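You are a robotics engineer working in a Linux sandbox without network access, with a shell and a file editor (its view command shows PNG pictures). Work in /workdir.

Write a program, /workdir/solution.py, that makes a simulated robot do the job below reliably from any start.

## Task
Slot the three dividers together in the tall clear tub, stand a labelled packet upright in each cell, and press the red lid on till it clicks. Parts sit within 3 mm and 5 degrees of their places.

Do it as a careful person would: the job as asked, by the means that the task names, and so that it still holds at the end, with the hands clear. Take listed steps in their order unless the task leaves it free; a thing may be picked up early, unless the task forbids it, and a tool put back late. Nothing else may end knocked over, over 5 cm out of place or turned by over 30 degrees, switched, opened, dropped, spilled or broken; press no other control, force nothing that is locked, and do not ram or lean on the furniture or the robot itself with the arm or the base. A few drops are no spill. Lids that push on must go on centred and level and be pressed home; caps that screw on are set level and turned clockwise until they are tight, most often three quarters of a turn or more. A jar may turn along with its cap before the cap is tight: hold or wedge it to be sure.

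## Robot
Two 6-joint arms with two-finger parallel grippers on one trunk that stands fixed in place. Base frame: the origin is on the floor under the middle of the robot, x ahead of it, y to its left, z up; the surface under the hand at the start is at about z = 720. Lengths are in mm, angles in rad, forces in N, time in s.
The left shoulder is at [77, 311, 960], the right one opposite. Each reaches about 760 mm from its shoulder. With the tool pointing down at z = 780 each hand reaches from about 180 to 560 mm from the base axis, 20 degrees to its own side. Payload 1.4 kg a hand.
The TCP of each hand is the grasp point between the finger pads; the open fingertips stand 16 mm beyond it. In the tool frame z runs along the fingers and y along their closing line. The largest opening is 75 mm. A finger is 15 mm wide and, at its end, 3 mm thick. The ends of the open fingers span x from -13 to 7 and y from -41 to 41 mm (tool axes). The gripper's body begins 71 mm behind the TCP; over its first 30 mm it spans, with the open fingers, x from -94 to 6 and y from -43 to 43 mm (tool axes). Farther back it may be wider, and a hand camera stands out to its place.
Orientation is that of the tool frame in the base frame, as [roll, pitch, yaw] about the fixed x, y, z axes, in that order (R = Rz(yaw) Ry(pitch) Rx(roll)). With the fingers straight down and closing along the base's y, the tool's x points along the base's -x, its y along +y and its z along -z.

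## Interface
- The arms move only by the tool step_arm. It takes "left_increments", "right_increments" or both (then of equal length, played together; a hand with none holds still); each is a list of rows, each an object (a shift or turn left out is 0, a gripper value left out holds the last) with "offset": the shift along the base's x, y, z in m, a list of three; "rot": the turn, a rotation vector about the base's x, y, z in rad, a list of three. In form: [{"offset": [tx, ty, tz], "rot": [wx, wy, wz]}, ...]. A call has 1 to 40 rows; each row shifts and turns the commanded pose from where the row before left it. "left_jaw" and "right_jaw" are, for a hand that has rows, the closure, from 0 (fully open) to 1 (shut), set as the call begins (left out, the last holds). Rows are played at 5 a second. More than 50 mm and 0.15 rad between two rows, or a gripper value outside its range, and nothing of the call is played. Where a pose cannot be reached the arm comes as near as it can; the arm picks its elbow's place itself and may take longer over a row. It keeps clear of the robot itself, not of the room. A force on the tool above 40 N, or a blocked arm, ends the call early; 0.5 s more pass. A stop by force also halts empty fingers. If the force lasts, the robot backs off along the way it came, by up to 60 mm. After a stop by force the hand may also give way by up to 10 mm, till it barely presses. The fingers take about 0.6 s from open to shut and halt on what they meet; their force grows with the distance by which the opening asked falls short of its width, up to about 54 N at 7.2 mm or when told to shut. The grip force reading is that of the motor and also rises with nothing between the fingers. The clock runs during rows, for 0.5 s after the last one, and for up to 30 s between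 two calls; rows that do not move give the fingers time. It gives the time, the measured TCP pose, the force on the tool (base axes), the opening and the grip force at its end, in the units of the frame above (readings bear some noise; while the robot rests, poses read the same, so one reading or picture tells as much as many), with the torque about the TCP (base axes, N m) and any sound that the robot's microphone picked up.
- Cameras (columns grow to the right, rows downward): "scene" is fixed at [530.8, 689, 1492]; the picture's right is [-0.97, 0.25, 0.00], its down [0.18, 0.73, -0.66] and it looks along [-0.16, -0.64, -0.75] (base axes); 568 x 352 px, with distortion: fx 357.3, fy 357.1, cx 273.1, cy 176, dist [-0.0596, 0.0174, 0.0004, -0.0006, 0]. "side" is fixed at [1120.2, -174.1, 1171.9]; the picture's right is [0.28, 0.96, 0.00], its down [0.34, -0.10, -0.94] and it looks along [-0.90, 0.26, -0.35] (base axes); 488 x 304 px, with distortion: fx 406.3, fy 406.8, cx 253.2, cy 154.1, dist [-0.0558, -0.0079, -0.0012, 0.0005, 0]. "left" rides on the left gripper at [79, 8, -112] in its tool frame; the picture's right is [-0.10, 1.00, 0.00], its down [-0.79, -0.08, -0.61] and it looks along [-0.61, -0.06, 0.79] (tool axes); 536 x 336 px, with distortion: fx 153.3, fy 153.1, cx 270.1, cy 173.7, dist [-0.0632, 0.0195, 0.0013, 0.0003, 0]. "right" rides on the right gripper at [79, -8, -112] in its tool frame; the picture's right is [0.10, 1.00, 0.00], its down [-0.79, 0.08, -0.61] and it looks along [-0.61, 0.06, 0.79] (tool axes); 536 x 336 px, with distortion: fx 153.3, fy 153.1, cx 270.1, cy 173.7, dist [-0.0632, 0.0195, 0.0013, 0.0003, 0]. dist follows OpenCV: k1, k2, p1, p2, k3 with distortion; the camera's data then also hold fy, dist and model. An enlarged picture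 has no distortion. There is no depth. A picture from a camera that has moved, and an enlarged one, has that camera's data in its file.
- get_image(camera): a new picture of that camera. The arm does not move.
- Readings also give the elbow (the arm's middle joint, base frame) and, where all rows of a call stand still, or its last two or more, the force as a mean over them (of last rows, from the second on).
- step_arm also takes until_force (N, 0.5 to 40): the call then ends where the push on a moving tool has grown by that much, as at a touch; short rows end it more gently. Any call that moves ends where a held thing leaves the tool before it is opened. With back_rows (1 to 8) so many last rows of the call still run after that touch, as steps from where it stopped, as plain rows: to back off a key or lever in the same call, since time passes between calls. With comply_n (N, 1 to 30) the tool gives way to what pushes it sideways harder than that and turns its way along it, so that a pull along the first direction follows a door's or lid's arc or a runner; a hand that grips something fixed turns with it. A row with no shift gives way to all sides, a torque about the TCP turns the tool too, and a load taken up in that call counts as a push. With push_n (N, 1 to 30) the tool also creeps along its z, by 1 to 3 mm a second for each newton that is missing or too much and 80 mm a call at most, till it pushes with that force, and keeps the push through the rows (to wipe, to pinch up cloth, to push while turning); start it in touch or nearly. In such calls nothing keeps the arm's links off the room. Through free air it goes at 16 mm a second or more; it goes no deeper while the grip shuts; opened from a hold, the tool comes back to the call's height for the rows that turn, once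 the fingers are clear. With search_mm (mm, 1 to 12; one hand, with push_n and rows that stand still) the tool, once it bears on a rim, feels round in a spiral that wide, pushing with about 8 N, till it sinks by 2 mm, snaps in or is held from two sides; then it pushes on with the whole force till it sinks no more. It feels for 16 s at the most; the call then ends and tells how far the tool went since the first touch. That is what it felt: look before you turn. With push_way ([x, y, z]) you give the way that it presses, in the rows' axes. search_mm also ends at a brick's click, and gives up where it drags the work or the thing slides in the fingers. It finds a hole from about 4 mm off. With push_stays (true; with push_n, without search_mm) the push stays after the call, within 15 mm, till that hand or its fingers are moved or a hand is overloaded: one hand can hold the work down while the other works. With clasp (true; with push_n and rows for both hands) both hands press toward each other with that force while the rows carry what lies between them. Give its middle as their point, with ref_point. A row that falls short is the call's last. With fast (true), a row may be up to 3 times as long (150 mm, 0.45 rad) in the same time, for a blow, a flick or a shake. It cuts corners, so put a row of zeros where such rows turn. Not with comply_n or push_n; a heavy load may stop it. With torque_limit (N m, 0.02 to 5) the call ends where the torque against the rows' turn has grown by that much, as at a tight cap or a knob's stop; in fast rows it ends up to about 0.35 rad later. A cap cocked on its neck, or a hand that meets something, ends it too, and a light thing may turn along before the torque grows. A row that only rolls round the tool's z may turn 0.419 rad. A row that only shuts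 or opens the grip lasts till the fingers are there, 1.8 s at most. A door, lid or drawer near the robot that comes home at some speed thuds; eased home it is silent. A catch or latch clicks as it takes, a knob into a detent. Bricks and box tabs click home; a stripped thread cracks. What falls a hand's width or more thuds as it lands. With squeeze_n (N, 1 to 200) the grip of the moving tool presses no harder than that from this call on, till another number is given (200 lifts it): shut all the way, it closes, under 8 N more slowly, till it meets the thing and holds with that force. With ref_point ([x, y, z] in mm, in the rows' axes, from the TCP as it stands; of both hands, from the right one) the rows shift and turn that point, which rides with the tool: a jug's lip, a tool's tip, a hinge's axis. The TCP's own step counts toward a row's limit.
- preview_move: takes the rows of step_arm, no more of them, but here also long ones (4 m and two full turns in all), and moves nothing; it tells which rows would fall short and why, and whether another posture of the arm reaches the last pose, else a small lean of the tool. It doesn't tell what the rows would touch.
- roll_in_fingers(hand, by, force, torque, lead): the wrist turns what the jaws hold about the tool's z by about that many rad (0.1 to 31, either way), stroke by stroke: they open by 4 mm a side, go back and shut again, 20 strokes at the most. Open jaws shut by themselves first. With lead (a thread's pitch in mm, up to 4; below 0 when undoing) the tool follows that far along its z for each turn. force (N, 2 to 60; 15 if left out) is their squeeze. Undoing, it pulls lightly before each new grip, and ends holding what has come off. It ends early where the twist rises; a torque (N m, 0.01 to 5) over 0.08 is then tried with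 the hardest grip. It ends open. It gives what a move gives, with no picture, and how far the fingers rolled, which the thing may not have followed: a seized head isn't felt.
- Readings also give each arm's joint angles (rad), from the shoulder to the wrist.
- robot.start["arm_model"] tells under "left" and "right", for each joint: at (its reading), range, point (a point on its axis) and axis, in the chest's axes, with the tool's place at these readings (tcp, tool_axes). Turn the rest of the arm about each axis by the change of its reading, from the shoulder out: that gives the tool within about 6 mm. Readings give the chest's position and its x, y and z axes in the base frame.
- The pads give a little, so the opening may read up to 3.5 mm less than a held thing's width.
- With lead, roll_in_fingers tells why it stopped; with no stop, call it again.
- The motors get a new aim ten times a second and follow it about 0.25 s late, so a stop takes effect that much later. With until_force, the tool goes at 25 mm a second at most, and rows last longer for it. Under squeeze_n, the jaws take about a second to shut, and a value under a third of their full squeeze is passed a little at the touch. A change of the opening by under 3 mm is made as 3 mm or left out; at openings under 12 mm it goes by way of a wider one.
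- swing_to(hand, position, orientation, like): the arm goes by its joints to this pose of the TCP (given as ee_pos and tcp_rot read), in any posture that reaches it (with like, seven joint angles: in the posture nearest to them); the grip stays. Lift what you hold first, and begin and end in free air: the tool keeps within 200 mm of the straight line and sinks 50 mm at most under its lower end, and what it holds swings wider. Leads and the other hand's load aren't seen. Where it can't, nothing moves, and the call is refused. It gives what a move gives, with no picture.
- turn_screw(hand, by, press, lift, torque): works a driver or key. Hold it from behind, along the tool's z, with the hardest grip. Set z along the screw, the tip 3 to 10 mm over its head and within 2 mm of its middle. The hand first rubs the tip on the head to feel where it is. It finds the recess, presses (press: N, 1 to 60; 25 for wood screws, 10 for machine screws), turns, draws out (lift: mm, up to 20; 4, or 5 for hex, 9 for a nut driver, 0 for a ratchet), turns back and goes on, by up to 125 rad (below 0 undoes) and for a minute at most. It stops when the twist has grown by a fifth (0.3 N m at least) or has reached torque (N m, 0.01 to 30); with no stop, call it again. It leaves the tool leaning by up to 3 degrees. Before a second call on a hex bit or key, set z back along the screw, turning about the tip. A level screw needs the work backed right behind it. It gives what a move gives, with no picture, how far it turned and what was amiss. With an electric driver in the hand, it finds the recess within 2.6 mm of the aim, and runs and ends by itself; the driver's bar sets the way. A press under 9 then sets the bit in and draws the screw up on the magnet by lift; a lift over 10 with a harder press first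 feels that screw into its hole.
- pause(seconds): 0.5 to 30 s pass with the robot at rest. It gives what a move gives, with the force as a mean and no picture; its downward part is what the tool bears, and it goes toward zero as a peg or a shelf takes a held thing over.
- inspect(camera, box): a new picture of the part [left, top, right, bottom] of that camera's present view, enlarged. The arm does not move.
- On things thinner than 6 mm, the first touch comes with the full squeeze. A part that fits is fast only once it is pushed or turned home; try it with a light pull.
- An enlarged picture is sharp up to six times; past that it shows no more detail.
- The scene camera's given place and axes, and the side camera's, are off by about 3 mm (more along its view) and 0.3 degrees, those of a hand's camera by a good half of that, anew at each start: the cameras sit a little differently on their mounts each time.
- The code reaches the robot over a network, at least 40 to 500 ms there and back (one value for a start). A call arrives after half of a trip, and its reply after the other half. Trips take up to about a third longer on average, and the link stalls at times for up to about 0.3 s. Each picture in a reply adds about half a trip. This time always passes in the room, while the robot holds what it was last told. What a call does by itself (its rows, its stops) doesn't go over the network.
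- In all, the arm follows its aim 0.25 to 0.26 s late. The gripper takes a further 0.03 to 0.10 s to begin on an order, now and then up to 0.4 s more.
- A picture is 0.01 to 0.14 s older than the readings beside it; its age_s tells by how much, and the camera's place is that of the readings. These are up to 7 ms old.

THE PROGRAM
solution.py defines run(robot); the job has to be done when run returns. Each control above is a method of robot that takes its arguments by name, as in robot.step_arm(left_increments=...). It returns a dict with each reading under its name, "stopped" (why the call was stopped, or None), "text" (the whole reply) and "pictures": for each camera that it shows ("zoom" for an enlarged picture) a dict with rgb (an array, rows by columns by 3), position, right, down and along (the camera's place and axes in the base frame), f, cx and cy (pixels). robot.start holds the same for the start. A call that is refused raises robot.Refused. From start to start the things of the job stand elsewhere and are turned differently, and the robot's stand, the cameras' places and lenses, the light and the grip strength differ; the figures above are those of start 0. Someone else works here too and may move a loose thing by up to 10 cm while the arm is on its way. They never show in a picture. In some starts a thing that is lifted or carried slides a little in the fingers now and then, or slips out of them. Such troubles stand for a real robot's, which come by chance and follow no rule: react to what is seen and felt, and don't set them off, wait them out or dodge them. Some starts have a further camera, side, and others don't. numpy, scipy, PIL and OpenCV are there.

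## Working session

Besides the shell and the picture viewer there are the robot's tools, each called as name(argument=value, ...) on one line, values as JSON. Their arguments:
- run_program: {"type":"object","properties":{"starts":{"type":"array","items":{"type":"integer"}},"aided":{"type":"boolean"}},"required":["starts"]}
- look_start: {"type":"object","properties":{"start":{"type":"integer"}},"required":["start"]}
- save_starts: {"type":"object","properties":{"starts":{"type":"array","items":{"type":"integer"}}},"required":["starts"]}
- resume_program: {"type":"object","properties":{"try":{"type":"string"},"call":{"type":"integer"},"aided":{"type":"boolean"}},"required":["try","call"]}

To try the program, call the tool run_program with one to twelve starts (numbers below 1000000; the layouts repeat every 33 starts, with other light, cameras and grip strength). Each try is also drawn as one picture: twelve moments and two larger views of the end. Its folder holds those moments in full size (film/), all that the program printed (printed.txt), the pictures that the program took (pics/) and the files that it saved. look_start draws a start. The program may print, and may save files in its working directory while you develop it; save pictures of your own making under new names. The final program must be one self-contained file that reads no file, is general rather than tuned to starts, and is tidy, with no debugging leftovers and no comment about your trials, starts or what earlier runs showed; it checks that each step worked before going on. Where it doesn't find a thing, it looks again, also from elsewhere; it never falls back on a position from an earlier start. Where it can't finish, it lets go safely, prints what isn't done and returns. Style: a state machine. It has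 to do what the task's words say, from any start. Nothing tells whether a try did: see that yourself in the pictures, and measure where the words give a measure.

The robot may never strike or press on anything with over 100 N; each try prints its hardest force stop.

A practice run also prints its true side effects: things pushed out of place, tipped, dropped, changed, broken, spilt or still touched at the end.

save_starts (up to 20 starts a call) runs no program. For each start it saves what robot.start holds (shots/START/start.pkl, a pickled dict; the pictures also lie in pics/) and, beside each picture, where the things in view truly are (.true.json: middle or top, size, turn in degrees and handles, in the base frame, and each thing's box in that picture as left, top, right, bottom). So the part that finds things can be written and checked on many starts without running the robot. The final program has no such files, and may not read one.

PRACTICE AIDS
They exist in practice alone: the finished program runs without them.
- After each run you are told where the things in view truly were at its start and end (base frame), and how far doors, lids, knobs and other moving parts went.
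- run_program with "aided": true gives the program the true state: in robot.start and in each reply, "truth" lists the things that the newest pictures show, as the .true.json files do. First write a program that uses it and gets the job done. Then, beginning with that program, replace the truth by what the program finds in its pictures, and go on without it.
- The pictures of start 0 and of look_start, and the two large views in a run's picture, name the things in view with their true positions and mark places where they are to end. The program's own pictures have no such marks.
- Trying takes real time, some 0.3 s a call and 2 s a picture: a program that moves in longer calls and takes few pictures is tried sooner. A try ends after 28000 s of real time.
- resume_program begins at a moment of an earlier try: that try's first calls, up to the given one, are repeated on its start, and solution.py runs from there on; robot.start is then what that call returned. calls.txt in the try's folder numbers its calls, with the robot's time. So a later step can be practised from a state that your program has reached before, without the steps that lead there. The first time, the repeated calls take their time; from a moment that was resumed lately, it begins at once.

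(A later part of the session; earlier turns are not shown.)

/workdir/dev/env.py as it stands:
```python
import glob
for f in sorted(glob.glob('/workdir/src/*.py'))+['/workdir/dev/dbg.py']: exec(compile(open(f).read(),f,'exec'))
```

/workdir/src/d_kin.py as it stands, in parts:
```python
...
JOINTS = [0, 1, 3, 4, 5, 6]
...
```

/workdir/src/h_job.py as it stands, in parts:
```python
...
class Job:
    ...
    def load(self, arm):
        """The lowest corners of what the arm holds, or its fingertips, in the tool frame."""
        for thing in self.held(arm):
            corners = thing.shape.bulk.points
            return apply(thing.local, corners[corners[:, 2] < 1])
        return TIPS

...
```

```bash
cd /workdir && ls runs runs/011_start2 | head -40; cat runs/011_start2/printed.txt | cut -c1-230 | head -150
```

```text
runs:
003_start4
004_start2
005_start2
005_start21
005_start4
006_start4
007_start4
008_start2
009_start3
009_start8
010_start2
011_start2

runs/011_start2:
calls.txt
film
film.png
log.pkl
look001.jpg
look002.jpg
look003.jpg
look004.jpg
look005.jpg
look006.jpg
look007.jpg
look008.jpg
look009.jpg
look010.jpg
look011.jpg
look012.jpg
look013.jpg
look014.jpg
look015.jpg
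look016.jpg
look017.jpg
look018.jpg
look019.jpg
look020.jpg
look021.jpg
SURVEY c0 0s
  candidates 0.57(407,62) 0.26(432,57) 0.24(642,-178) 0.24(377,427)
  look 1 c8 0.2s short 0.76 (s0.76/43) err [-3.7 -0.7 -0. ] yaw 0.0 tilt 0.2/0 | long d 0.82 (s0.82/44) err [-3.1 -0.6  0. ] yaw 0.1 tilt 0.3/0 | long d 0.85 (s0.85/48) err [-3.5  0.3 -0. ] yaw 0.1 tilt 0.1/0
  candidates 0.77(417,322) 0.30(442,317) 0.25(477,307) 0.25(397,302)
  look 2 c12 0.1s lid 0.86 (s0.86/83) err [-4.1 -0.4 -0.1] yaw 0.3 tilt 0.2/0
  candidates 0.75(512,-328) 0.74(407,-273) 0.74(587,-58) 0.72(432,-363) 0.68(302,-33) 0.65(317,-218) 0.24(612,-63) 0.22(342,-213) 0.22(507,-353)
  look 3 c16 0.1s packet 0.81 (s0.81/28) err [-3.5  3.3 -0. ] yaw 0.2 tilt 0.2/0
  look 4 c17 0.1s packet 0.74 (s0.74/28) err [-3.2  2.   0. ] yaw 0.9 tilt 0.2/0
  look 5 c18 0.1s packet 0.82 (s0.82/28) err [-4.3  2.3 -0.1] yaw 0.6 tilt 0.1/0
  look 6 c19 0.1s packet 0.75 (s0.75/43) err [-2.   2.9 -0. ] yaw -0.1 tilt 0.3/0
  look 7 c20 0.1s packet 0.77 (s0.77/26) err [-3.4  0.6 -0. ] yaw 0.1 tilt 0.1/0
  look 8 c21 0.1s packet 0.68 (s0.68/35) err [-2.3  1.3 -0. ] yaw -0.6 tilt 0.2/0
  look 9 c23 0.7s short 0.71 (s0.75/17 r0.41/6) err [-4.4  0.7  0. ] yaw 0.1 tilt 0.2/0 | long d 0.85 (s0.81/17 r0.71/9) err [-3.7  0.9  0. ] yaw 0.1 tilt 0.3/0 | long d 0.84 (s0.83/19 r0.72/15) err [-4.1  1.6 -0. ] yaw 0.1 tilt 0
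  look 10 c25 0.7s short 0.76 (s0.74/17 l0.62/10) err [-4.5  0.8  0. ] yaw 0.1 tilt 0.2/0 | long d 0.85 (s0.82/17 l0.74/15) err [-3.9  1.   0.1] yaw 0.1 tilt 0.3/0 | long d 0.86 (s0.83/19 l0.73/11) err [-4.4  1.7  0. ] yaw 0.1 til
  candidates 1.01(427,-88) 0.46(382,-38) 0.45(392,-193) 0.44(362,-78)
  look 11 c37 0.4s tub 0.75 (s0.59/300 r0.81/342 l0.85/193) err [-3.1  1.8 -0.3] yaw 0.1 tilt 0.1/0
  look 12 c40 0.4s tub 0.69 (s0.60/264 r0.79/239) err [-3.   1.7 -0.3] yaw 0.1 tilt 0.1/0 | short 0.77 (s0.75/29 r0.68/17) err [-3.2  0.9  0.2] yaw 0.1 tilt 0.3/0 | long d 0.80 (s0.80/30 r0.69/19) err [-2.6  1.1  0.2] yaw 0.1 tilt
  look 13 c43 0.4s tub 0.82 (s0.78/265 r0.88/156) err [-3.   1.6 -0.3] yaw 0.1 tilt 0.1/0 | short 0.78 (s0.79/29 r0.61/11) err [-3.2  0.8  0.2] yaw 0.1 tilt 0.3/0 | long d 0.82 (s0.83/30 r0.67/14) err [-2.5  0.9  0.2] yaw 0.1 tilt
  look 14 c46 0.5s tub 0.70 (s0.51/198 r0.81/327) err [-2.8  1.5 -0.3] yaw 0.1 tilt 0.1/0 | short 0.78 (s0.78/29 r0.69/22) err [-3.   0.7  0.2] yaw 0.2 tilt 0.3/0 | long d 0.82 (s0.83/30 r0.73/31) err [-2.2  0.8  0.2] yaw 0.2 tilt
  look 15 c49 0.5s tub 0.71 (s0.61/265 r0.83/200) err [-2.8  1.5 -0.3] yaw 0.1 tilt 0.1/0 | short 0.70 (s0.76/29 r0.59/31) err [-3.3  1.   0.1] yaw 0.1 tilt 0.4/0 | long d 0.82 (s0.80/30 r0.75/25) err [-2.3  0.9  0.2] yaw 0.1 tilt
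  look 16 c56 0.5s tub 0.74 (s0.68/265 l0.81/224) err [-2.7  1.7 -0.3] yaw 0.2 tilt 0.1/0 | short 0.81 (s0.76/29 l0.79/28) err [-2.9  1.   0.1] yaw -0.0 tilt 0.3/0 | long d 0.85 (s0.81/30 l0.80/26) err [-1.9  0.9  0.2] yaw 0.0 til
  look 17 c59 0.5s tub 0.75 (s0.59/265 l0.93/228) err [-2.1  1.6 -0.3] yaw 0.1 tilt 0.1/0 | short 0.83 (s0.78/29 l0.80/23) err [-2.   0.8  0.2] yaw -0.1 tilt 0.4/0 | long d 0.88 (s0.82/30 l0.86/26) err [-1.   0.9  0.2] yaw -0.1 ti
  look 18 c62 0.5s tub 0.73 (s0.64/265 l0.83/205) err [-2.1  1.5 -0.3] yaw 0.0 tilt 0.1/0 | short 0.79 (s0.78/29 l0.72/26) err [-2.2  0.9  0.1] yaw -0.1 tilt 0.4/0 | long d 0.86 (s0.82/30 l0.79/15) err [-1.   0.7  0.2] yaw -0.1 ti
  look 19 c65 0.5s tub 0.76 (s0.65/265 l0.89/220) err [-2.1  1.6 -0.2] yaw 0.1 tilt 0.1/0 | short 0.76 (s0.78/29 l0.68/31) err [-2.2  1.   0.1] yaw -0.2 tilt 0.3/0 | long d 0.79 (s0.81/30 l0.61/14) err [-1.2  0.9  0.2] yaw -0.2 ti
CHOOSE c67 85s
APPROACH c67 85s short divider right cost 0.5 at [412.  61.] grasp [ 0.  0. 60.] tilt 25 to [0. 0. 3.]
  look 20 c73 0.2s short 0.76 (s0.66/47 r0.82/49 l0.69/38) err [-2.   0.8  0.1] yaw -0.2 tilt 0.2/0
GRIP c73 94s
  look 21 c77 0.2s short 0.72 (s0.59/36 r0.79/48 l0.66/37) err [-2.   0.8  0.1] yaw -0.2 tilt 0.2/0
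       settle 0.9 0.6 -> 0.9 0.6 in 0
       settle 1.0 0.4 -> 1.0 0.4 in 0
LIFT c79 100s
  look 22 c83 0.2s short 0.69 (s0.72/52 r0.78/42 l0.52/59) err [-0.9  1.2 -0.1] yaw -0.3 tilt 1.0/1
       misfit [   0.7   -0.6  -16.3   13.8 -149.8   99.3] gap 2.3 F [-0.5, 1.1, -3.9] slid [-0.2  0.3  0.   0.9 -0.2 -2. ]
CARRY c83 105s
  look 23 c87 0.5s short 0.77 (s0.81/42 r0.80/38 l0.64/57) err [-2.4  1.3  0.3] yaw -0.1 tilt 0.4/0 | tub 0.75 (s0.55/259 r0.83/240 l0.88/224) err [-2.1  1.6 -0.2] yaw 0.0 tilt 0.0/0
       misfit [  0.1  -0.4  -0.1   2.6   1.3 106.5] gap 2.3 F [4.6, 4.7, 0.1] slid [-0.2  0.4  0.   0.6 -0.2  0.1]
INSERT c87 112s
       settle 2.9 1.5 -> 0.7 3.5 in 4
  look 24 c94 0.5s short 0.75 (s0.81/42 r0.78/38 l0.60/57) err [-1.9  1.3 -0. ] yaw 0.1 tilt 0.0/0 | tub 0.75 (s0.55/254 r0.83/235 l0.87/224) err [-2.   1.5 -0.2] yaw 0.0 tilt 0.0/0
       misfit [ -0.   -0.    0.1  -0.    0.3 109.2] gap 2.3 F [-0.6, -0.2, -0.3] slid [-0.2  0.4  0.   0.9 -0.2  0.6]
       settle 2.0 -1.3 -> 0.7 -0.8 in 1
  look 25 c99 0.6s short 0.77 (s0.77/43 r0.77/39 l0.70/58) err [-2.2  1.5  0.2] yaw 0.0 tilt 0.1/0 | tub 0.74 (s0.58/274 r0.82/263 l0.85/197) err [-1.7  1.5 -0.2] yaw 0.0 tilt 0.0/0
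       misfit [ 0.1 -0.1  0.  -0.4  0.1 83.5] gap 2.3 F [1.4, -0.7, 0.7] slid [-0.2  0.4  0.   0.8 -0.2  0.4]
  look 26 c103 0.5s short 0.62 (s0.65/24 r0.55/10 l0.49/27) err [-1.9  1.9  0.3] yaw 0.1 tilt 0.1/0 | tub 0.73 (s0.56/208 r0.80/255 l0.83/161) err [-1.5  1.3 -0.2] yaw -0.0 tilt 0.0/0
       misfit [ 0.1  0.   0.1 -0.6 -0.5  1.5] gap 2.3 F [2.1, -0.9, 5.6] slid [-0.2  0.5  0.   1.3 -0.2  0.5]
RELEASE c103 135s
  look 27 c109 0.5s short 0.74 (s0.72/33 r0.77/42 l0.60/34) err [-2.1  1.8  0.3] yaw 0.1 tilt 0.1/0 | tub 0.73 (s0.56/245 r0.80/287 l0.82/195) err [-1.6  1.2 -0.2] yaw -0.0 tilt 0.0/0
       misfit [ 0.  -0.   0.1 -0.5 -0.6  1.5] gap 74.9 F [-0.8, 0.2, -2.9] slid 
CHOOSE c109 142s
APPROACH c109 142s long divider right cost 0.3 at [405.  34.] grasp [-24.   0.  60.] tilt 20 to [  0. -20.   3.]
  look 28 c114 0.3s long d 0.81 (s0.77/51 r0.84/39 l0.73/45) err [-1.3  0.9  0.2] yaw -0.3 tilt 0.1/0
GRIP c114 148s
  look 29 c118 0.3s long d 0.79 (s0.68/34 r0.84/43 l0.73/44) err [-1.6  1.1  0.2] yaw -0.3 tilt 0.1/0
       settle 0.3 1.2 -> 0.3 1.2 in 0
       settle 0.4 1.5 -> 0.4 1.5 in 0
LIFT c120 155s
  look 30 c124 0.3s long d 0.72 (s0.73/49 r0.81/49 l0.57/64) err [-2.1  1.8  0.3] yaw -0.5 tilt 1.0/1
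       misfit [   0.    -1.1 -106.4 -123.1  -42.2  100.6] gap 2.3 F [-1.3, 0.0, -2.8] slid [-0.1  0.  -0.1 -1.5 -0.1 -2.1]
CARRY c124 160s
  look 31 c128 0.5s long d 0.71 (s0.54/57 r0.73/48 l0.83/37) err [-1.8  1.  -0.4] yaw -0.2 tilt 0.1/0 | tub 0.75 (s0.54/228 r0.85/146 l0.85/249) err [-1.9  1.4 -0.2] yaw -0.0 tilt 0.0/0
       misfit [ -0.1  -0.   -0.1  -0.8   0.6 106.8] gap 2.3 F [0.2, 0.6, 2.1] slid [-0.1  0.1 -0.1 -0.9 -0.2 -1.6]
INSERT c128 169s
       settle 1.2 1.8 -> 0.3 1.3 in 2
  look 32 c133 0.6s long d 0.72 (s0.56/57 r0.73/48 l0.84/37) err [-1.2  1.8 -0.1] yaw -0.0 tilt 0.1/0 | tub 0.75 (s0.54/228 r0.85/148 l0.85/248) err [-1.7  1.4 -0.2] yaw -0.0 tilt 0.0/0
       misfit [  0.    0.2   0.   -0.7   1.  106.2] gap 2.3 F [2.6, 0.8, 1.4] slid [-0.1  0.3 -0.1 -1.  -0.2 -1.6]
       settle 1.3 0.4 -> 0.5 -2.0 in 1
  look 33 c138 0.6s long d 0.70 (s0.51/56 r0.71/48 l0.85/40) err [-2.   1.6  0.1] yaw -0.0 tilt 0.2/0 | tub 0.73 (s0.53/228 r0.79/170 l0.86/258) err [-1.6  1.5 -0.2] yaw -0.0 tilt 0.0/0
       misfit [-0.1 -0.1 -0.  -0.3  0.  82.3] gap 2.3 F [2.9, 0.3, 0.7] slid [-0.1  0.3 -0.  -1.  -0.2 -1.5]
  look 34 c142 0.6s long d 0.59 (s0.38/27 r0.77/20 l0.43/5) err [-1.9  0.6  0.3] yaw -0.0 tilt 0.1/0 | tub 0.69 (s0.52/195 r0.67/193 l0.84/218) err [-1.5  1.8 -0.2] yaw 0.0 tilt 0.0/0
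       misfit [-0.1 -0.1 -0.1 -0.1  0.1  1.5] gap 2.3 F [-0.5, -0.7, 4.4] slid [-0.1  0.2 -0.  -0.8 -0.2 -1.3]
RELEASE c142 189s
  look 35 c148 0.6s long d 0.71 (s0.52/31 r0.85/30 l0.62/19) err [-1.9  1.  -0.1] yaw 0.2 tilt 0.1/0 | tub 0.74 (s0.59/223 r0.78/202 l0.84/243) err [-1.3  1.9 -0.2] yaw 0.1 tilt 0.0/0
       misfit [ 0.1  0.1  0.1 -0.4  0.1  1.2] gap 74.9 F [-1.9, 0.0, -2.3] slid 
CHOOSE c148 195s
APPROACH c148 195s long divider left cost 0.6 at [419.  87.] grasp [30. -0. 60.] tilt 25 to [ 0. 20.  3.]
  look 36 c155 0.3s long d 0.84 (s0.78/51 r0.80/41 l0.83/46) err [-1.6  1.8  0.1] yaw -0.2 tilt 0.2/0
GRIP c155 207s
  look 37 c159 0.3s long d 0.81 (s0.76/43 r0.80/41 l0.78/45) err [-1.6  1.8  0.1] yaw -0.3 tilt 0.2/0
       settle 1.6 -1.3 -> 1.1 -2.2 in 2
       settle 2.3 -1.9 -> 1.3 -0.3 in 5
LIFT c168 219s
  look 38 c172 0.3s long d 0.83 (s0.85/59 r0.82/49 l0.67/32) err [-1.5  1.3 -0.2] yaw -0.3 tilt 0.8/1
       misfit [  0.2  -0.8  73.6 179.9 -14.6 103.1] gap 2.3 F [-0.7, -0.1, -4.7] slid [ 0.3  0.3 -0.1  1.5 -0.1 -1.1]
CARRY c172 225s
  look 39 c176 0.6s long d 0.78 (s0.74/52 r0.83/44 l0.64/29) err [-1.4  1.9  0.1] yaw 0.1 tilt 0.6/1 | tub 0.80 (s0.67/204 r0.84/234 l0.88/195) err [-1.7  2.  -0.2] yaw 0.1 tilt 0.0/0
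       misfit [  0.4  -0.5  -0.    2.9   1.3 104.3] gap 2.3 F [-7.3, 7.4, -2.6] slid [ 0.2  0.6 -0.1  1.5 -0.  -1.6]
INSERT c176 234s
       settle 3.3 -0.7 -> 1.0 3.1 in 5
  look 40 c184 0.5s long d 0.79 (s0.73/53 r0.82/43 l0.69/28) err [-2.   1.5  0.5] yaw 0.1 tilt 0.1/0 | tub 0.80 (s0.68/204 r0.84/230 l0.87/192) err [-1.7  2.  -0.2] yaw 0.2 tilt 0.0/0
       misfit [  0.   -0.1  -0.1   0.3  -0.1 107.7] gap 2.3 F [6.4, -4.7, 1.4] slid [ 0.2  0.5 -0.1  1.8 -0.1 -1.8]
       settle 2.0 0.6 -> 1.0 3.0 in 5
  look 41 c193 0.6s long d 0.77 (s0.70/54 r0.81/46 l0.68/29) err [-1.7  1.3 -0.1] yaw 0.0 tilt 0.3/0 | tub 0.80 (s0.67/209 r0.84/247 l0.86/203) err [-2.   2.1 -0.2] yaw -0.2 tilt 0.0/0
       misfit [ 0.3 -0.2  0.2 -0.1  1.3 87.1] gap 2.3 F [-5.1, 3.6, -2.0] slid [ 0.2  0.6 -0.1  1.6 -0.  -1.7]
       settle 1.5 3.1 -> 0.7 2.0 in 2
  look 42 c198 0.5s long d 0.77 (s0.70/54 r0.81/46 l0.71/29) err [-1.5  1.2 -0.2] yaw -0.1 tilt 0.3/0 | tub 0.80 (s0.67/209 r0.85/248 l0.86/201) err [-2.2  2.2 -0.2] yaw -0.1 tilt 0.0/0
       misfit [ 0.3 -0.   0.1  0.6 -0.  86.1] gap 2.3 F [-3.8, 3.0, -2.8] slid [ 0.2  0.5 -0.1  1.5 -0.  -1.6]
  look 43 c202 0.5s long d 0.64 (s0.72/12 r0.48/17 l0.36/4) err [-1.8  1.3 -0.2] yaw 0.0 tilt 0.3/0 | tub 0.80 (s0.75/213 r0.81/216 l0.83/165) err [-1.9  1.3 -0.2] yaw -0.1 tilt 0.0/0
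       misfit [0.3 0.2 0.2 0.6 0.5 1. ] gap 2.3 F [1.8, -0.6, 5.6] slid [ 0.2  0.7 -0.1  1.4  0.1 -1.9]
RELEASE c202 274s
  look 44 c208 0.5s long d 0.73 (s0.80/18 r0.52/27 l0.74/25) err [-2.   2.1 -0.2] yaw -0.1 tilt 0.0/0 | tub 0.82 (s0.76/224 r0.82/251 l0.86/233) err [-1.9  2.1 -0.2] yaw -0.1 tilt 0.0/0
       misfit [0.  0.  0.1 0.6 0.5 1.1] gap 74.9 F [-1.7, 0.1, -3.4] slid 
CHOOSE c208 279s
APPROACH c208 280s packet right cost 0.0 at [ 408. -273.] grasp [ 0.  0. 88.] tilt 10 to [-36.   0.   3.]
  look 45 c215 0.3s packet 0.79 (s0.74/28 r0.75/53 l0.67/8) err [-2.5  1.4  0.3] yaw 0.4 tilt 0.4/0
GRIP c215 292s
  look 46 c219 0.3s packet 0.78 (s0.74/28 r0.74/54 l0.70/8) err [-2.5  1.4  0.2] yaw 0.5 tilt 0.4/0
       settle 1.1 -0.8 -> 1.1 -0.8 in 0
       settle 0.6 -0.9 -> 0.6 -0.9 in 0
LIFT c221 299s
  look 47 c225 0.5s packet 0.50 (s0.65/23 r0.34/32 l0.24/3) err [-3.1  2.3  0.7] yaw 0.4 tilt 1.8/0
       misfit [   1.8    0.2   -5.4 -147.3   32.6  107.9] gap 2.0 F [-0.9, -0.6, -3.5] slid [ 1.2  0.2 -0.2  1.3 -0.4  2.3]
CARRY c225 304s
  look 48 c229 0.8s packet 0.48 (s0.69/16 r0.36/28 l0.22/8) err [-3.2  1.8  0.5] yaw -0.2 tilt 0.9/1 | tub 0.75 (s0.63/213 r0.77/158 l0.82/196) err [-1.9  2.1 -0.2] yaw -0.2 tilt 0.0/0
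       misfit [  0.6   0.6   0.   -0.    1.9 105.7] gap 2.0 F [-6.3, -4.4, -2.6] slid [ 1.5  0.1 -0.3  1.2 -0.4  2.8]
INSERT c229 310s
       settle 1.9 0.7 -> 0.7 0.4 in 1
  look 49 c233 0.8s packet 0.49 (s0.69/16 r0.37/28 l0.23/8) err [-3.6  1.4  1. ] yaw -0.3 tilt 0.6/1 | tub 0.74 (s0.63/213 r0.76/161 l0.82/196) err [-1.9  2.1 -0.2] yaw -0.2 tilt 0.0/0
       misfit [  0.6   0.1  -0.1  -0.1   0.3 105.2] gap 2.0 F [6.1, 3.1, -0.2] slid [ 1.7  0.3 -0.4  1.4 -0.4  2.5]
       settle 1.2 0.2 -> 1.2 -4.1 in 5
  look 50 c242 0.8s packet 0.48 (s0.69/16 r0.37/28 l0.20/9) err [-3.3  1.7  0.2] yaw -0.2 tilt 0.3/2 | tub 0.74 (s0.64/215 r0.75/174 l0.81/204) err [-2.   2.1 -0.2] yaw -0.2 tilt 0.0/0
       misfit [ 0.3 -0.   0.   0.4  0.6 68.4] gap 2.0 F [4.4, 1.4, 1.6] slid [ 1.8  0.4 -0.5  1.4 -0.3  2.7]
  look 51 c246 0.8s packet 0.29 (s0.45/9 r0.13/24 l0.36/7) err [-1.6  1.2  1.1] yaw -0.3 tilt 1.3/1 | tub 0.77 (s0.70/191 r0.77/186 l0.83/206) err [-1.9  2.2 -0.2] yaw -0.2 tilt 0.0/0
       misfit [-1.3  0.3 -0.2 -1.5 -1.1  2.3] gap 2.0 F [0.3, -0.4, 5.5] slid [ 0.3  0.5 -0.4  1.  -0.3  3.1]
RELEASE c246 334s
  look 52 c252 0.6s packet 0.63 (s0.60/11 r0.55/39 l0.64/9) err [-1.5  1.3  0.3] yaw 0.0 tilt 0.4/0 | tub 0.76 (s0.68/219 r0.79/201 l0.81/221) err [-2.   2.2 -0.2] yaw -0.2 tilt 0.0/0
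       misfit [-0.1  0.4  0.2 -1.6 -1.4  1.5] gap 74.9 F [-0.6, -0.2, -2.9] slid 
CHOOSE c252 340s
APPROACH c252 341s packet right cost 0.0 at [ 513. -331.] grasp [ 0.  0. 88.] tilt 15 to [36.  0.  3.]
  look 53 c257 0.3s packet 0.81 (s0.35/3 r0.79/54 l0.76/13) err [-1.9  1.9  0.2] yaw 0.1 tilt 0.2/0
GRIP c257 346s
  look 54 c261 0.2s packet 0.82 (s0.00/0 r0.79/55 l0.76/13) err [-1.9  1.7  0.1] yaw 0.2 tilt 0.2/0
       settle 0.5 1.8 -> 0.5 1.8 in 0
       settle 1.2 2.0 -> 0.7 2.0 in 1
LIFT c264 353s
  look 55 c268 0.4s packet 0.54 (s0.00/0 r0.41/40 l0.75/13) err [-2.3  3.  -0.4] yaw 0.1 tilt 2.4/1
       misfit [   2.5    0.5  -50.7 -280.   -72.1  100.6] gap 2.0 F [-3.5, 0.4, -4.5] slid [ 1.9 -0.7 -0.4  0.3 -0.  -2.9]
CARRY c268 358s
  look 56 c272 0.8s packet 0.46 (s0.69/15 r0.32/22 l0.24/11) err [-3.5  1.   0.6] yaw 0.0 tilt 0.3/2 | tub 0.75 (s0.67/203 r0.78/83 l0.80/197) err [-2.   2.2 -0.2] yaw -0.2 tilt 0.0/0
       misfit [  0.2  -0.3   0.2   3.3   2.5 108.9] gap 2.0 F [1.1, 0.9, 2.2] slid [ 2.2 -0.4 -0.6  0.1 -0.1 -1. ]
INSERT c272 364s
       settle 4.3 3.9 -> 3.3 1.1 in 5
  look 57 c280 0.7s packet 0.46 (s0.70/15 r0.31/22 l0.23/11) err [-3.5  1.8  0.2] yaw -0.3 tilt 0.6/2 | tub 0.74 (s0.67/202 r0.75/89 l0.79/195) err [-2.   2.2 -0.2] yaw -0.2 tilt 0.0/0
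       misfit [  0.5   0.3  -0.1  -1.3   1.8 106.4] gap 2.0 F [-8.0, -4.0, -1.9] slid [ 2.4 -0.3 -0.6 -0.1 -0.  -0.8]
       settle 2.3 1.4 -> 1.3 -0.3 in 5
  look 58 c288 0.8s packet 0.46 (s0.70/16 r0.31/22 l0.21/11) err [-3.4  1.9  0.7] yaw -0.3 tilt 0.1/2 | tub 0.75 (s0.68/202 r0.73/87 l0.80/197) err [-1.9  2.2 -0.2] yaw -0.2 tilt 0.0/0
       misfit [  0.1  -0.1  -0.1  -0.1  -0.6 104.9] gap 2.0 F [2.1, 0.7, 2.1] slid [ 2.4 -0.  -0.7 -0.  -0.  -0.7]
       settle 2.0 0.5 -> 2.2 4.1 in 5
  look 59 c297 0.7s packet 0.46 (s0.70/17 r0.32/22 l0.19/13) err [-3.4  1.8  0.6] yaw -0.2 tilt 0.4/2 | tub 0.76 (s0.68/213 r0.76/101 l0.81/210) err [-1.8  2.1 -0.2] yaw -0.2 tilt 0.0/0
       misfit [ 0.3  0.2  0.  -0.2  1.7 75.8] gap 2.0 F [-3.5, -1.8, -3.1] slid [ 2.4 -0.  -0.7 -0.  -0.  -0.9]
```

```bash
cd /workdir && cat dev/replay.py dev/dbg.py cut.py lay.py t3.py; ls runs/011_start2/film; ls runs/011_start2/*.png
```

```text
"""python3 dev/replay.py RUN [upto call] [patch.py]: feeds a run's logged replies to the present source"""
import os;os.environ['OMP_NUM_THREADS']=os.environ['OPENBLAS_NUM_THREADS']='1'
exec(open('/workdir/dev/env.py').read());exec(compile(open('/workdir/dev/hook.py').read(),'hook','exec'))
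class Done(BaseException): pass
def decode(r):
    r=dict(r)
    if r.get('pictures'): r['pictures']={c:dict(p,rgb=cv2.imdecode(p['rgb'],1)) for c,p in r['pictures'].items()}
    return r
class Replay:
    Refused=RuntimeError
    def __init__(s,run,upto=1e9): s.log=pickle.load(open(glob.glob(f'/workdir/runs/{run}*/log.pkl')[0] if '_' not in run else f'/workdir/runs/{run}/log.pkl','rb'));s.start=s.log[0][2];s.i=0;s.upto=upto
    def __getattr__(s,name):
        def f(**k):
            s.i+=1
            while s.i<len(s.log) and s.log[s.i][0]=='inspect': s.i+=1
            if s.i>=min(len(s.log),s.upto): raise Done
            return s.log[s.i][2]
        return f
    def inspect(s,camera,box):
        j=s.i+1;c=[]
        while j<len(s.log) and s.log[j][0]=='inspect':
            if s.log[j][1]['camera']==camera: c.append((norm(np.array(box)-s.log[j][1]['box']),j))
            j+=1
        if not c: print('no picture',s.i,camera);raise Done
        return decode(s.log[min(c)[1]][2])
def replay(name,upto=1e9):
    Dev.save=False;Dev.dir='/tmp/rp';os.makedirs(Dev.dir,exist_ok=True);Dev.log=[];Dev.n=0
    try: run(Replay(name,upto))
    except Done: pass
if __name__=='__main__':
    if len(sys.argv)>3: exec(open(sys.argv[3]).read())
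    replay(sys.argv[1],int(sys.argv[2]) if len(sys.argv)>2 else 1e9)
import pickle,sys,time,glob
np.set_printoptions(precision=2,suppress=True,linewidth=200)
U=np.repeat([DEG,1],3)
def tile(ims,n,sc=1):
    h=max(i.shape[0] for i in ims);w=max(i.shape[1] for i in ims)
    ims=[np.pad(i,((0,h-i.shape[0]),(0,w-i.shape[1]),(0,0))) for i in ims]
    while len(ims)%n: ims.append(ims[0]*0)
    o=np.vstack([np.hstack(ims[i:i+n]) for i in range(0,len(ims),n)])
    return cv2.resize(o,None,fx=sc,fy=sc,interpolation=cv2.INTER_AREA if sc<1 else cv2.INTER_CUBIC) if sc!=1 else o
def draw(sightings,sc=1.0,gain=1.3,text='',view=None):
    im=cv2.resize(np.clip((view or sightings[0].view).rgb[...,::-1]*gain,0,255).astype(np.uint8),None,fx=sc,fy=sc,interpolation=cv2.INTER_CUBIC)
    for s in sightings:
        o=s.outline();_,px,run,n=[p[s.view.inside(o[1])] for p in o];_,off,w=s.measure(1.2)
        for p,r,o,ww in zip(px,run,off,w):
            l=min(1,np.linalg.norm(r)/4)
            a,b=[tuple(np.rint(((p+k*r+.5)*sc-.5)*16).astype(int).tolist()) for k in(-.3,.3)]
            cv2.line(im,a,b,(0,255,0) if ww/l>.3 else (255,0,255),1,cv2.LINE_AA,4)
    cv2.putText(im,text+' '+' '.join('%.2f'%support([s]) for s in sightings),(3,14),0,.45,(0,255,255))
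    return im
import sys,cv2,glob
from tile import tile
d=sys.argv[1] if sys.argv[1][0]=='/' else glob.glob('/workdir/runs/'+sys.argv[1]+('' if '_' in sys.argv[1] else '*'))[0];ims=[]
for a in sys.argv[4:]:
    n=int(a.rstrip('abc'));im=cv2.imread(d+'/look%03d.jpg'%n);k=max(1,round(im.shape[1]/560));w=im.shape[1]//k
    ims+=[im[:,i*w:(i+1)*w] for i in range(k) if a[-1].isdigit() or 'abc'[i] in a]
cv2.imwrite('/workdir/v.png',tile(ims,int(sys.argv[2]),float(sys.argv[3])))
import json,pickle,glob,os,numpy as np,cv2
def things(s):
    th={}
    for f in glob.glob(f'shots/{s}/pics/*.true.json'):
        for t in json.load(open(f))['things']:
            th[(t['name'],tuple(t['centre']))]=t
    return list(th.values())
if __name__=='__main__':
  ims=[]
  for s in range(33):
    im=np.full((200,330,3),255,np.uint8)
    P=lambda x,y:(int(165-y*0.3),int(250-x*0.3))
    for t in things(s):
        if 'size' not in t: continue
        a=np.radians(t.get('yaw',0)); c=t['centre']; sx,sy=t['size'][:2]
        pts=[P(c[0]+np.cos(a)*u*sx/2-np.sin(a)*v*sy/2,c[1]+np.sin(a)*u*sx/2+np.cos(a)*v*sy/2) for u,v in[(1,1),(1,-1),(-1,-1),(-1,1)]]
        n=t['name']
        col=(0,0,255) if 'red' in n else (0,160,200) if 'packet' in n else (255,0,0) if 'tall' in n else (0,128,0) if 'divider' in n else (150,150,150)
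        cv2.polylines(im,[np.array(pts)],True,col,1,cv2.LINE_AA)
        if t['name']=='tall clear tub': print(s,t['centre'],t['yaw'],t['size'],t['foot_top_z'],sum('packet' in q['name'] for q in things(s)),set((q['name'],tuple(q['size'])) for q in things(s) if 'packet' in q['name']),[ (q['centre'],q['yaw']) for q in things(s) if 'short' in q['name'] or 'red' in q['name']])
    cv2.putText(im,str(s),(3,14),0,0.5,(0,0,0))
    cv2.line(im,P(200,0),P(800,0),(220,220,220));cv2.line(im,P(400,-500),P(400,500),(220,220,220))
    cv2.rectangle(im,(0,0),(329,199),(0,0,0))
    ims.append(im)
  ims+= [ims[0]*0]*2
  cv2.imwrite('lay.png',np.vstack([np.hstack(ims[i:i+5]) for i in range(0,35,5)]))
exec(open('dev/env.py').read())
from lay import things
SH={'yellow label packet':PACKET,'red tub lid':LID,'short divider':SHORT,'long divider':LONG,'tall clear tub':TUB}
S=pickle.load(open('shots/0/start.pkl','rb'))
class A:
    def __init__(s,h): s.link=Linkage(S['arm_model'][h],np.round(S['chest position']));s.q=0
    def joints(s,T): return s.link.inverse(T)
    def error(s,q): return 0
arms=[A('left'),A('right')];ims=[]
for st in range(33):
    B=Belief();th=[]
    for t in things(st):
        if t['name'] in SH:
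            f=Frame(B,upright(*t['centre'][:2],t['foot_top_z'][0],t['yaw']*DEG),(0,0));f.shape=SH[t['name']];th.append(f)
            if f.shape is SHORT: r=Frame(B,f.T@shift(z=-14),(0,0));r.shape=REST;th.append(r)
    tub=[t for t in th if t.shape is TUB][0];t0=time.time()
    pts=np.concatenate([apply(t.T,t.shape.bulk.points) for t in th]);area=Solid([(x+a,y+b,z) for x,y,_ in pts for z in(700,800) for a in(-10,10) for b in(-10,10)])
    P=free_places(TUB,area,[t for t in th if t is not tub],15,10);P=P[norm(P[:,:2,3]-tub.T[:2,3])<160]
    seats={s:list(range(len(v))) for s,v in SEATS.items()}
    per=lambda T:np.array([job_costs(arms,T[None],th,{s:v})[0] for s,v in seats.items()])
    c=job_costs(arms,P,th,seats) if len(P) else None
    now=per(tub.T);o='%2d %s %5.1f n=%d'%(st,now.round(1),now.sum(),len(P))
    if len(P):
        b=P[c.argmin()];o+=' best %s %5.1f move %s %.0f %s'%(per(b).round(1),c.min(),(b[:2,3]-tub.T[:2,3]).round(),wrap(yaw_of(b)-yaw_of(tub.T),math.pi)/DEG,'MOVE'*int(c.min()+RESTAND<now.sum()))
    print(o,'%.1fs'%(time.time()-t0),flush=True)
00_0s.png
01_24s.png
02_51s.png
03_79s.png
04_110s.png
05_147s.png
06_185s.png
07_241s.png
08_302s.png
09_355s.png
10_441s.png
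11_531s.png
runs/011_start2/film.png
```

View /workdir/runs/011_start2/film.png

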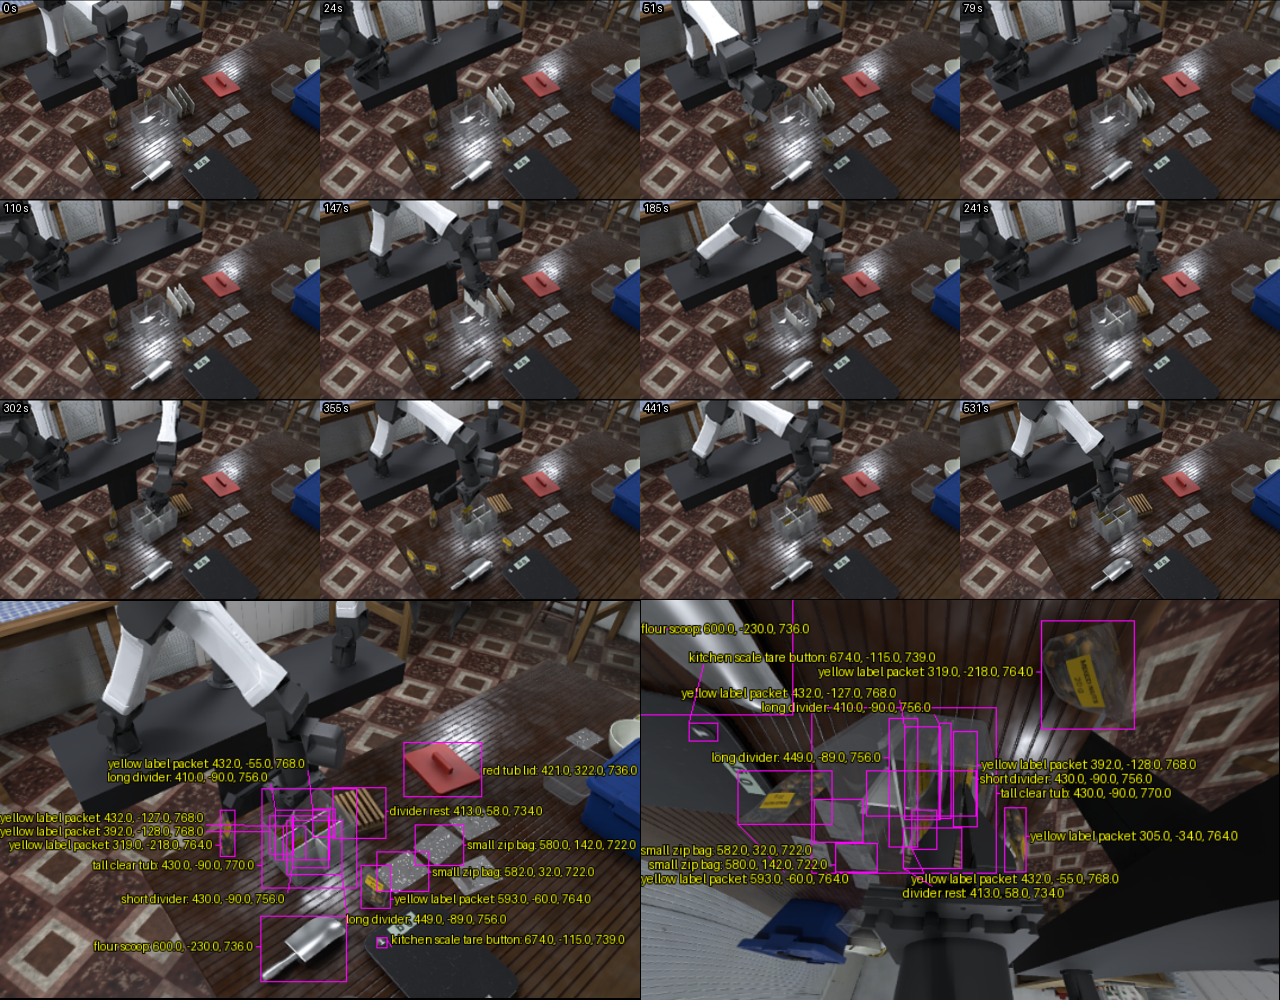

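```bash
cd /workdir && cat > t4.py <<'E'
exec(open('dev/env.py').read())
M=pickle.load(open(glob.glob('runs/%s*/moves.pkl'%sys.argv[1])[0],'rb'))
np.set_printoptions(precision=0,suppress=True,linewidth=200,formatter={'float':lambda x:'%5.0f'%x})
prev={}
for side,q0,aims,q,F,Tq,c in M:
    if int(sys.argv[2])<=c<=int(sys.argv[3]):
        print(c,side[0],'n%2d'%len(aims),'daim',(aims[-1]-prev.get(side,aims[0]))*1e3,'dq',(q-q0)*1e3,'lag',(aims[-1]-q)*1e3)
    prev[side]=aims[-1]
E
python3 t4.py 011 265 345
```

```text
265 r n14 daim [    2  -114  -289   379    16    13] dq [    2   -79  -288   379     4     0] lag [   -3    -8   -23    14    -4    -0]
269 r n14 daim [  665   -73   176   -57   -53  -243] dq [  664  -112   159   -49   -41  -228] lag [   -2    28     1    -1   -15   -16]
273 r n 4 daim [  -15   -22   -31    21    32     2] dq [   -8    -6     6     3    14    -1] lag [  -11     6   -26    13     4   -13]
274 r n 4 daim [    0    22    42   -35   -24     0] dq [   -0     3    11   -13    -4    -5] lag [  -10    25     5    -9   -15    -8]
275 r n 4 daim [   -0    -0   -28    10     0    22] dq [   -0    -0     0    -1    -1     5] lag [  -10    25   -24     2   -15    10]
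276 r n 4 daim [   -0    -0    -0    10     0   -22] dq [   -0    -1     1     0    -0    -0] lag [  -10    26   -25    11   -15   -12]
277 r n 4 daim [   -0    -0    -0     0     0    11] dq [   -1     3    -6     7     2     2] lag [   -9    23   -19     5   -17    -3]
281 r n 4 daim [   10   -43    30   -22    27    -9] dq [    1    -9    23   -21     7    -2] lag [   -0   -18     0    -3     6   -11]
282 r n 4 daim [    1    42   -28    20   -24    11] dq [    1     4    -5    10    -3     0] lag [   -1    20   -22     7   -14    -0]
283 r n 4 daim [    1   -20    38   -31     0     0] dq [   -1    -2     6   -11    -0     0] lag [    1     2    11   -13   -14    -0]
284 r n 4 daim [   -1    -2   -55    49     0    -0] dq [    1    -1   -28    28     0     1] lag [   -0     1   -17     7   -14    -1]
285 r n 4 daim [    0    22    45   -37     0     0] dq [   -1     2    21   -24    -2    -0] lag [    1    21     7    -6   -13    -0]
289 r n 8 daim [   12    19   109  -125    28     1] dq [    5     8   116  -122     7    -1] lag [    6    25     9   -12     8     1]
290 r n 4 daim [  -20   -25   -45    42   -23    -0] dq [   -7    -1   -15    22    -4    -1] lag [   -7     1   -21     8   -12     1]
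291 r n 4 daim [    7    -0    -0   -20    12    11] dq [    1    -1    -6    -1     2     1] lag [   -2     1   -16   -11    -1    11]
292 r n 4 daim [    1    24    41   -16   -12   -11] dq [    2     2    14   -14     0     2] lag [   -3    23    11   -13   -13    -1]
293 r n 4 daim [   -8   -23   -37    31     0   -11] dq [   -4    -0    -8    12    -0    -3] lag [   -7     0   -18     6   -13   -10]
294 r n 4 daim [    7    -0    -1   -18    12    22] dq [    2    -1     1    -2     1     2] lag [   -2     1   -20   -10    -2    10]
298 r n 4 daim [   -8     4    44   -21     0   -22] dq [   -3    -5    30   -26     2    -2] lag [   -8     5     2    -9    -2   -10]
299 r n 4 daim [   -0    -5   -47    43   -12    11] dq [   -0    -2   -21    27    -3     1] lag [   -8     2   -24     8   -12    -0]
300 r n 4 daim [    0    24    40   -35    12     0] dq [    0     3    14   -23     3    -0] lag [   -9    23     3    -4    -3    -0]
301 r n 4 daim [   -0   -23   -36    31   -12    -0] dq [   -1    -0   -14    18    -2    -1] lag [   -8     0   -20     8   -12     1]
302 r n 4 daim [   -0     0     0   -20    12    -0] dq [   -0    -1     0    -1     1     0] lag [   -8     1   -20   -11    -2     1]
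306 r n 4 daim [    0     5    48   -27   -12   -11] dq [   -3    -6    30   -28    -1    -7] lag [   -7     6     9   -16   -12    -5]
307 r n 4 daim [    6    -6   -50    48    12    22] dq [    1     0   -10    18     0     7] lag [   -1    -0   -32    15    -0     9]
308 r n 4 daim [    1     0     1    -1     0   -22] dq [    1     1    -9     7     1    -2] lag [   -1    -1   -22     7    -1   -11]
309 r n 4 daim [    1     1     4   -25     0    11] dq [    1    -1     1    -9    -0     1] lag [   -1     1   -19    -9    -1    -1]
310 r n 4 daim [    1    -1    -3    24     0    -0] dq [    1    -0    -0     1     1     1] lag [   -2     0   -22    14    -2    -2]
314 r n16 daim [    4   114   202  -288   -13   -10] dq [    0    78   178  -254    -0    -2] lag [   -0    32    11   -24   -14   -11]
319 r n 7 daim [   -2  -115  -105   167    13    10] dq [   -1   -66   -76   148    -0     0] lag [   -0   -19   -27    15     0    -1]
325 r n18 daim [ -748   -63   138    49   197   731] dq [ -746   -70   102    52   189   717] lag [   -3    -8     9    10     7    13]
329 r n 5 daim [    3    69    36   -79   -22   -13] dq [    0    32    44   -64    -3     0] lag [   -0    27     4    -7   -12     0]
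333 r n 8 daim [   15    50    48   -97    24    12] dq [    7    51    46   -94     7     4] lag [    9    24     9    -9     6     8]
334 r n 4 daim [   -0   -24   -30    25   -24   -22] dq [    1    -0    -3    10    -5   -10] lag [    7     0   -19     6   -13    -4]
335 r n 4 daim [   -6    -0    -0   -20    12    22] dq [   -2    -0    -0    -3     2     8] lag [    3     0   -19   -10    -2    10]
336 r n 4 daim [    7    -0    -0    10   -12   -11] dq [    3     1    -2     1    -1    -0] lag [    7    -1   -17    -1   -13    -1]
337 r n 4 daim [   -6     1     1   -11    -0     0] dq [   -1    -1     0    -2     0    -1] lag [    1     1   -17   -10   -13     1]
338 r n 4 daim [   -1    -1    -1    22    -0     0] dq [   -1     1    -3     8     1     1] lag [    1    -1   -15     4   -14    -1]
340 r n13 daim [   -2  -144  -257   387    13    -0] dq [    0  -128  -242   376     1     0] lag [   -0   -16   -30    15    -1    -0]
344 r n18 daim [  704   -69   190   -63   -53  -793] dq [  697  -109   158   -45   -46  -781] lag [    7    22     6    -7    -8   -11]
```

```bash
cd /workdir && cat > t4.py <<'E'
exec(open('dev/env.py').read())
d=glob.glob('runs/%s*/'%sys.argv[1])[0]
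M=pickle.load(open(d+'moves.pkl','rb'));L=pickle.load(open(d+'log.pkl','rb'))
np.set_printoptions(precision=0,suppress=True,linewidth=200,formatter={'float':lambda x:'%5.0f'%x})
prev={};pq={}
D=[]
for side,q0,aims,q,F,Tq,c in M:
    j=np.array(L[c][2][side+'_joint angles'])[JOINTS]
    if side=='right':D.append(j-q)
    if int(sys.argv[2])<=c<=int(sys.argv[3]):
        print(c,side[0],'n%2d'%len(aims),'daim',(aims[-1]-prev.get(side,aims[0]))*1e3,'dq',(j-pq[side])*1e3,'lag',(aims[-1]-j)*1e3,'j-ik',(j-q)*1e3,'%.2f'%j[2])
    prev[side]=aims[-1];pq[side]=j
np.set_printoptions(precision=2,formatter=None)
print(np.mean(D,0)*1e3,np.std(D,0)*1e3)
E
python3 t4.py 011 269 312
```

```text
269 r n14 daim [  665   -73   176   -57   -53  -243] dq [  665  -108   151   -42   -42  -229] lag [   -2    28    -1     0   -15   -15] j-ik [   -0    -1     1    -1    -0    -1] 1.24
273 r n 4 daim [  -15   -22   -31    21    32     2] dq [   -7     0    -5     7    12     0] lag [  -10     6   -27    14     5   -13] j-ik [   -1    -0     0    -1    -1     0] 1.24
274 r n 4 daim [    0    22    42   -35   -24     0] dq [    0     1    12   -14    -3    -5] lag [  -10    27     3    -7   -16    -8] j-ik [   -0    -2     1    -2     1     0] 1.25
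275 r n 4 daim [   -0    -0   -28    10     0    22] dq [    0     2     0     0     0     5] lag [  -10    25   -25     3   -16     9] j-ik [   -0    -0     1    -2     1     1] 1.25
276 r n 4 daim [   -0    -0    -0    10     0   -22] dq [    0     0    -1     4     0    -1] lag [  -10    25   -24     9   -16   -12] j-ik [    0     1    -1     2     1     0] 1.25
277 r n 4 daim [   -0    -0    -0     0     0    11] dq [   -2     4    -6     5    -2     1] lag [   -8    21   -18     4   -14    -2] j-ik [   -1     2    -1     0    -3    -1] 1.24
281 r n 4 daim [   10   -43    30   -22    27    -9] dq [    2    -4    11   -14     5    -1] lag [    0   -18     1    -4     8   -11] j-ik [   -1     0    -1     1    -2    -0] 1.25
282 r n 4 daim [    1    42   -28    20   -24    11] dq [    2     2    -4     7    -1     1] lag [   -1    22   -23     9   -15    -1] j-ik [   -0    -2     0    -2     0     0] 1.25
283 r n 4 daim [    1   -20    38   -31     0     0] dq [    0     0     7   -10     0     0] lag [    0     2     9   -12   -15    -1] j-ik [    0     0     2    -1     1     0] 1.26
284 r n 4 daim [   -1    -2   -55    49     0    -0] dq [    0     0   -31    31     0     0] lag [   -0     0   -15     5   -15    -1] j-ik [   -0     1    -2     2     0    -0] 1.23
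285 r n 4 daim [    0    22    45   -37     0     0] dq [    0     2    23   -26    -2     0] lag [    0    20     6    -6   -13    -1] j-ik [    0     1     1    -0     0     0] 1.25
289 r n 8 daim [   12    19   109  -125    28     1] dq [    7    14   106  -119     7     0] lag [    6    25     9   -12     8     1] j-ik [    0     1    -0     0    -0    -0] 1.36
290 r n 4 daim [  -20   -25   -45    42   -23    -0] dq [   -5     0   -16    23    -2     0] lag [   -9    -1   -20     7   -13     0] j-ik [    2     1    -1     1     2     1] 1.34
291 r n 4 daim [    7    -0    -0   -20    12    11] dq [    0     0    -7    -2     0     0] lag [   -2    -1   -13   -11    -1    11] j-ik [    0     2    -2     0     0    -0] 1.33
292 r n 4 daim [    1    24    41   -16   -12   -11] dq [    1     0    16   -14     0     0] lag [   -2    23    12   -14   -13     0] j-ik [   -1    -0    -0     1     0    -2] 1.35
293 r n 4 daim [   -8   -23   -37    31     0   -11] dq [   -3     0    -7    11     0    -1] lag [   -7    -0   -19     7   -13   -10] j-ik [   -0     0     1    -0     0    -0] 1.34
294 r n 4 daim [    7    -0    -1   -18    12    22] dq [    2     0     0     0     0     1] lag [   -2    -0   -20   -12    -1    11] j-ik [    0     1    -1     2    -1    -1] 1.34
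298 r n 4 daim [   -8     4    44   -21     0   -22] dq [   -2    -2    23   -25     2     0] lag [   -8     6     1    -8    -3   -10] j-ik [   -0    -1     1    -1     1     0] 1.36
299 r n 4 daim [   -0    -5   -47    43   -12    11] dq [    0     2   -26    30    -4     0] lag [   -8    -1   -20     6   -11     1] j-ik [   -0     3    -4     2    -1    -1] 1.34
300 r n 4 daim [    0    24    40   -35    12     0] dq [    0     0    17   -26     4     0] lag [   -8    23     3    -3    -3     1] j-ik [   -0     0    -1    -1     0    -1] 1.36
301 r n 4 daim [   -0   -23   -36    31   -12    -0] dq [    0     0   -12    21    -4     0] lag [   -8    -0   -21     6   -11     1] j-ik [    0     0     1     2    -2     0] 1.34
302 r n 4 daim [   -0     0     0   -20    12    -0] dq [    0     0     0    -2     4     0] lag [   -8    -0   -21   -12    -3     1] j-ik [    0     1     1     1     1     0] 1.34
306 r n 4 daim [    0     5    48   -27   -12   -11] dq [   -2     0    17   -21    -4    -5] lag [   -6     5    10   -17   -11    -6] j-ik [   -1     1    -2     2    -1     0] 1.36
307 r n 4 daim [    6    -6   -50    48    12    22] dq [    2     0    -7    16     2     9] lag [   -2    -1   -33    15    -1     7] j-ik [    1     1     1    -0     1     2] 1.35
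308 r n 4 daim [    1     0     1    -1     0   -22] dq [    0     0    -8     7     0    -4] lag [   -1    -1   -24     7    -1   -11] j-ik [    0    -0     2    -0    -0    -0] 1.35
309 r n 4 daim [    1     1     4   -25     0    11] dq [    2     0     0    -9     0     2] lag [   -2     0   -20    -9    -1    -2] j-ik [    1     1     2    -1    -0     1] 1.35
310 r n 4 daim [    1    -1    -3    24     0    -0] dq [    0    -2    -2     2     0     0] lag [   -2     1   -22    13    -1    -2] j-ik [   -0    -1    -0     0    -1    -0] 1.34
[-0.    0.14  0.15 -0.03 -0.02 -0.02] [0.67 0.97 1.29 1.21 0.91 0.88]
```

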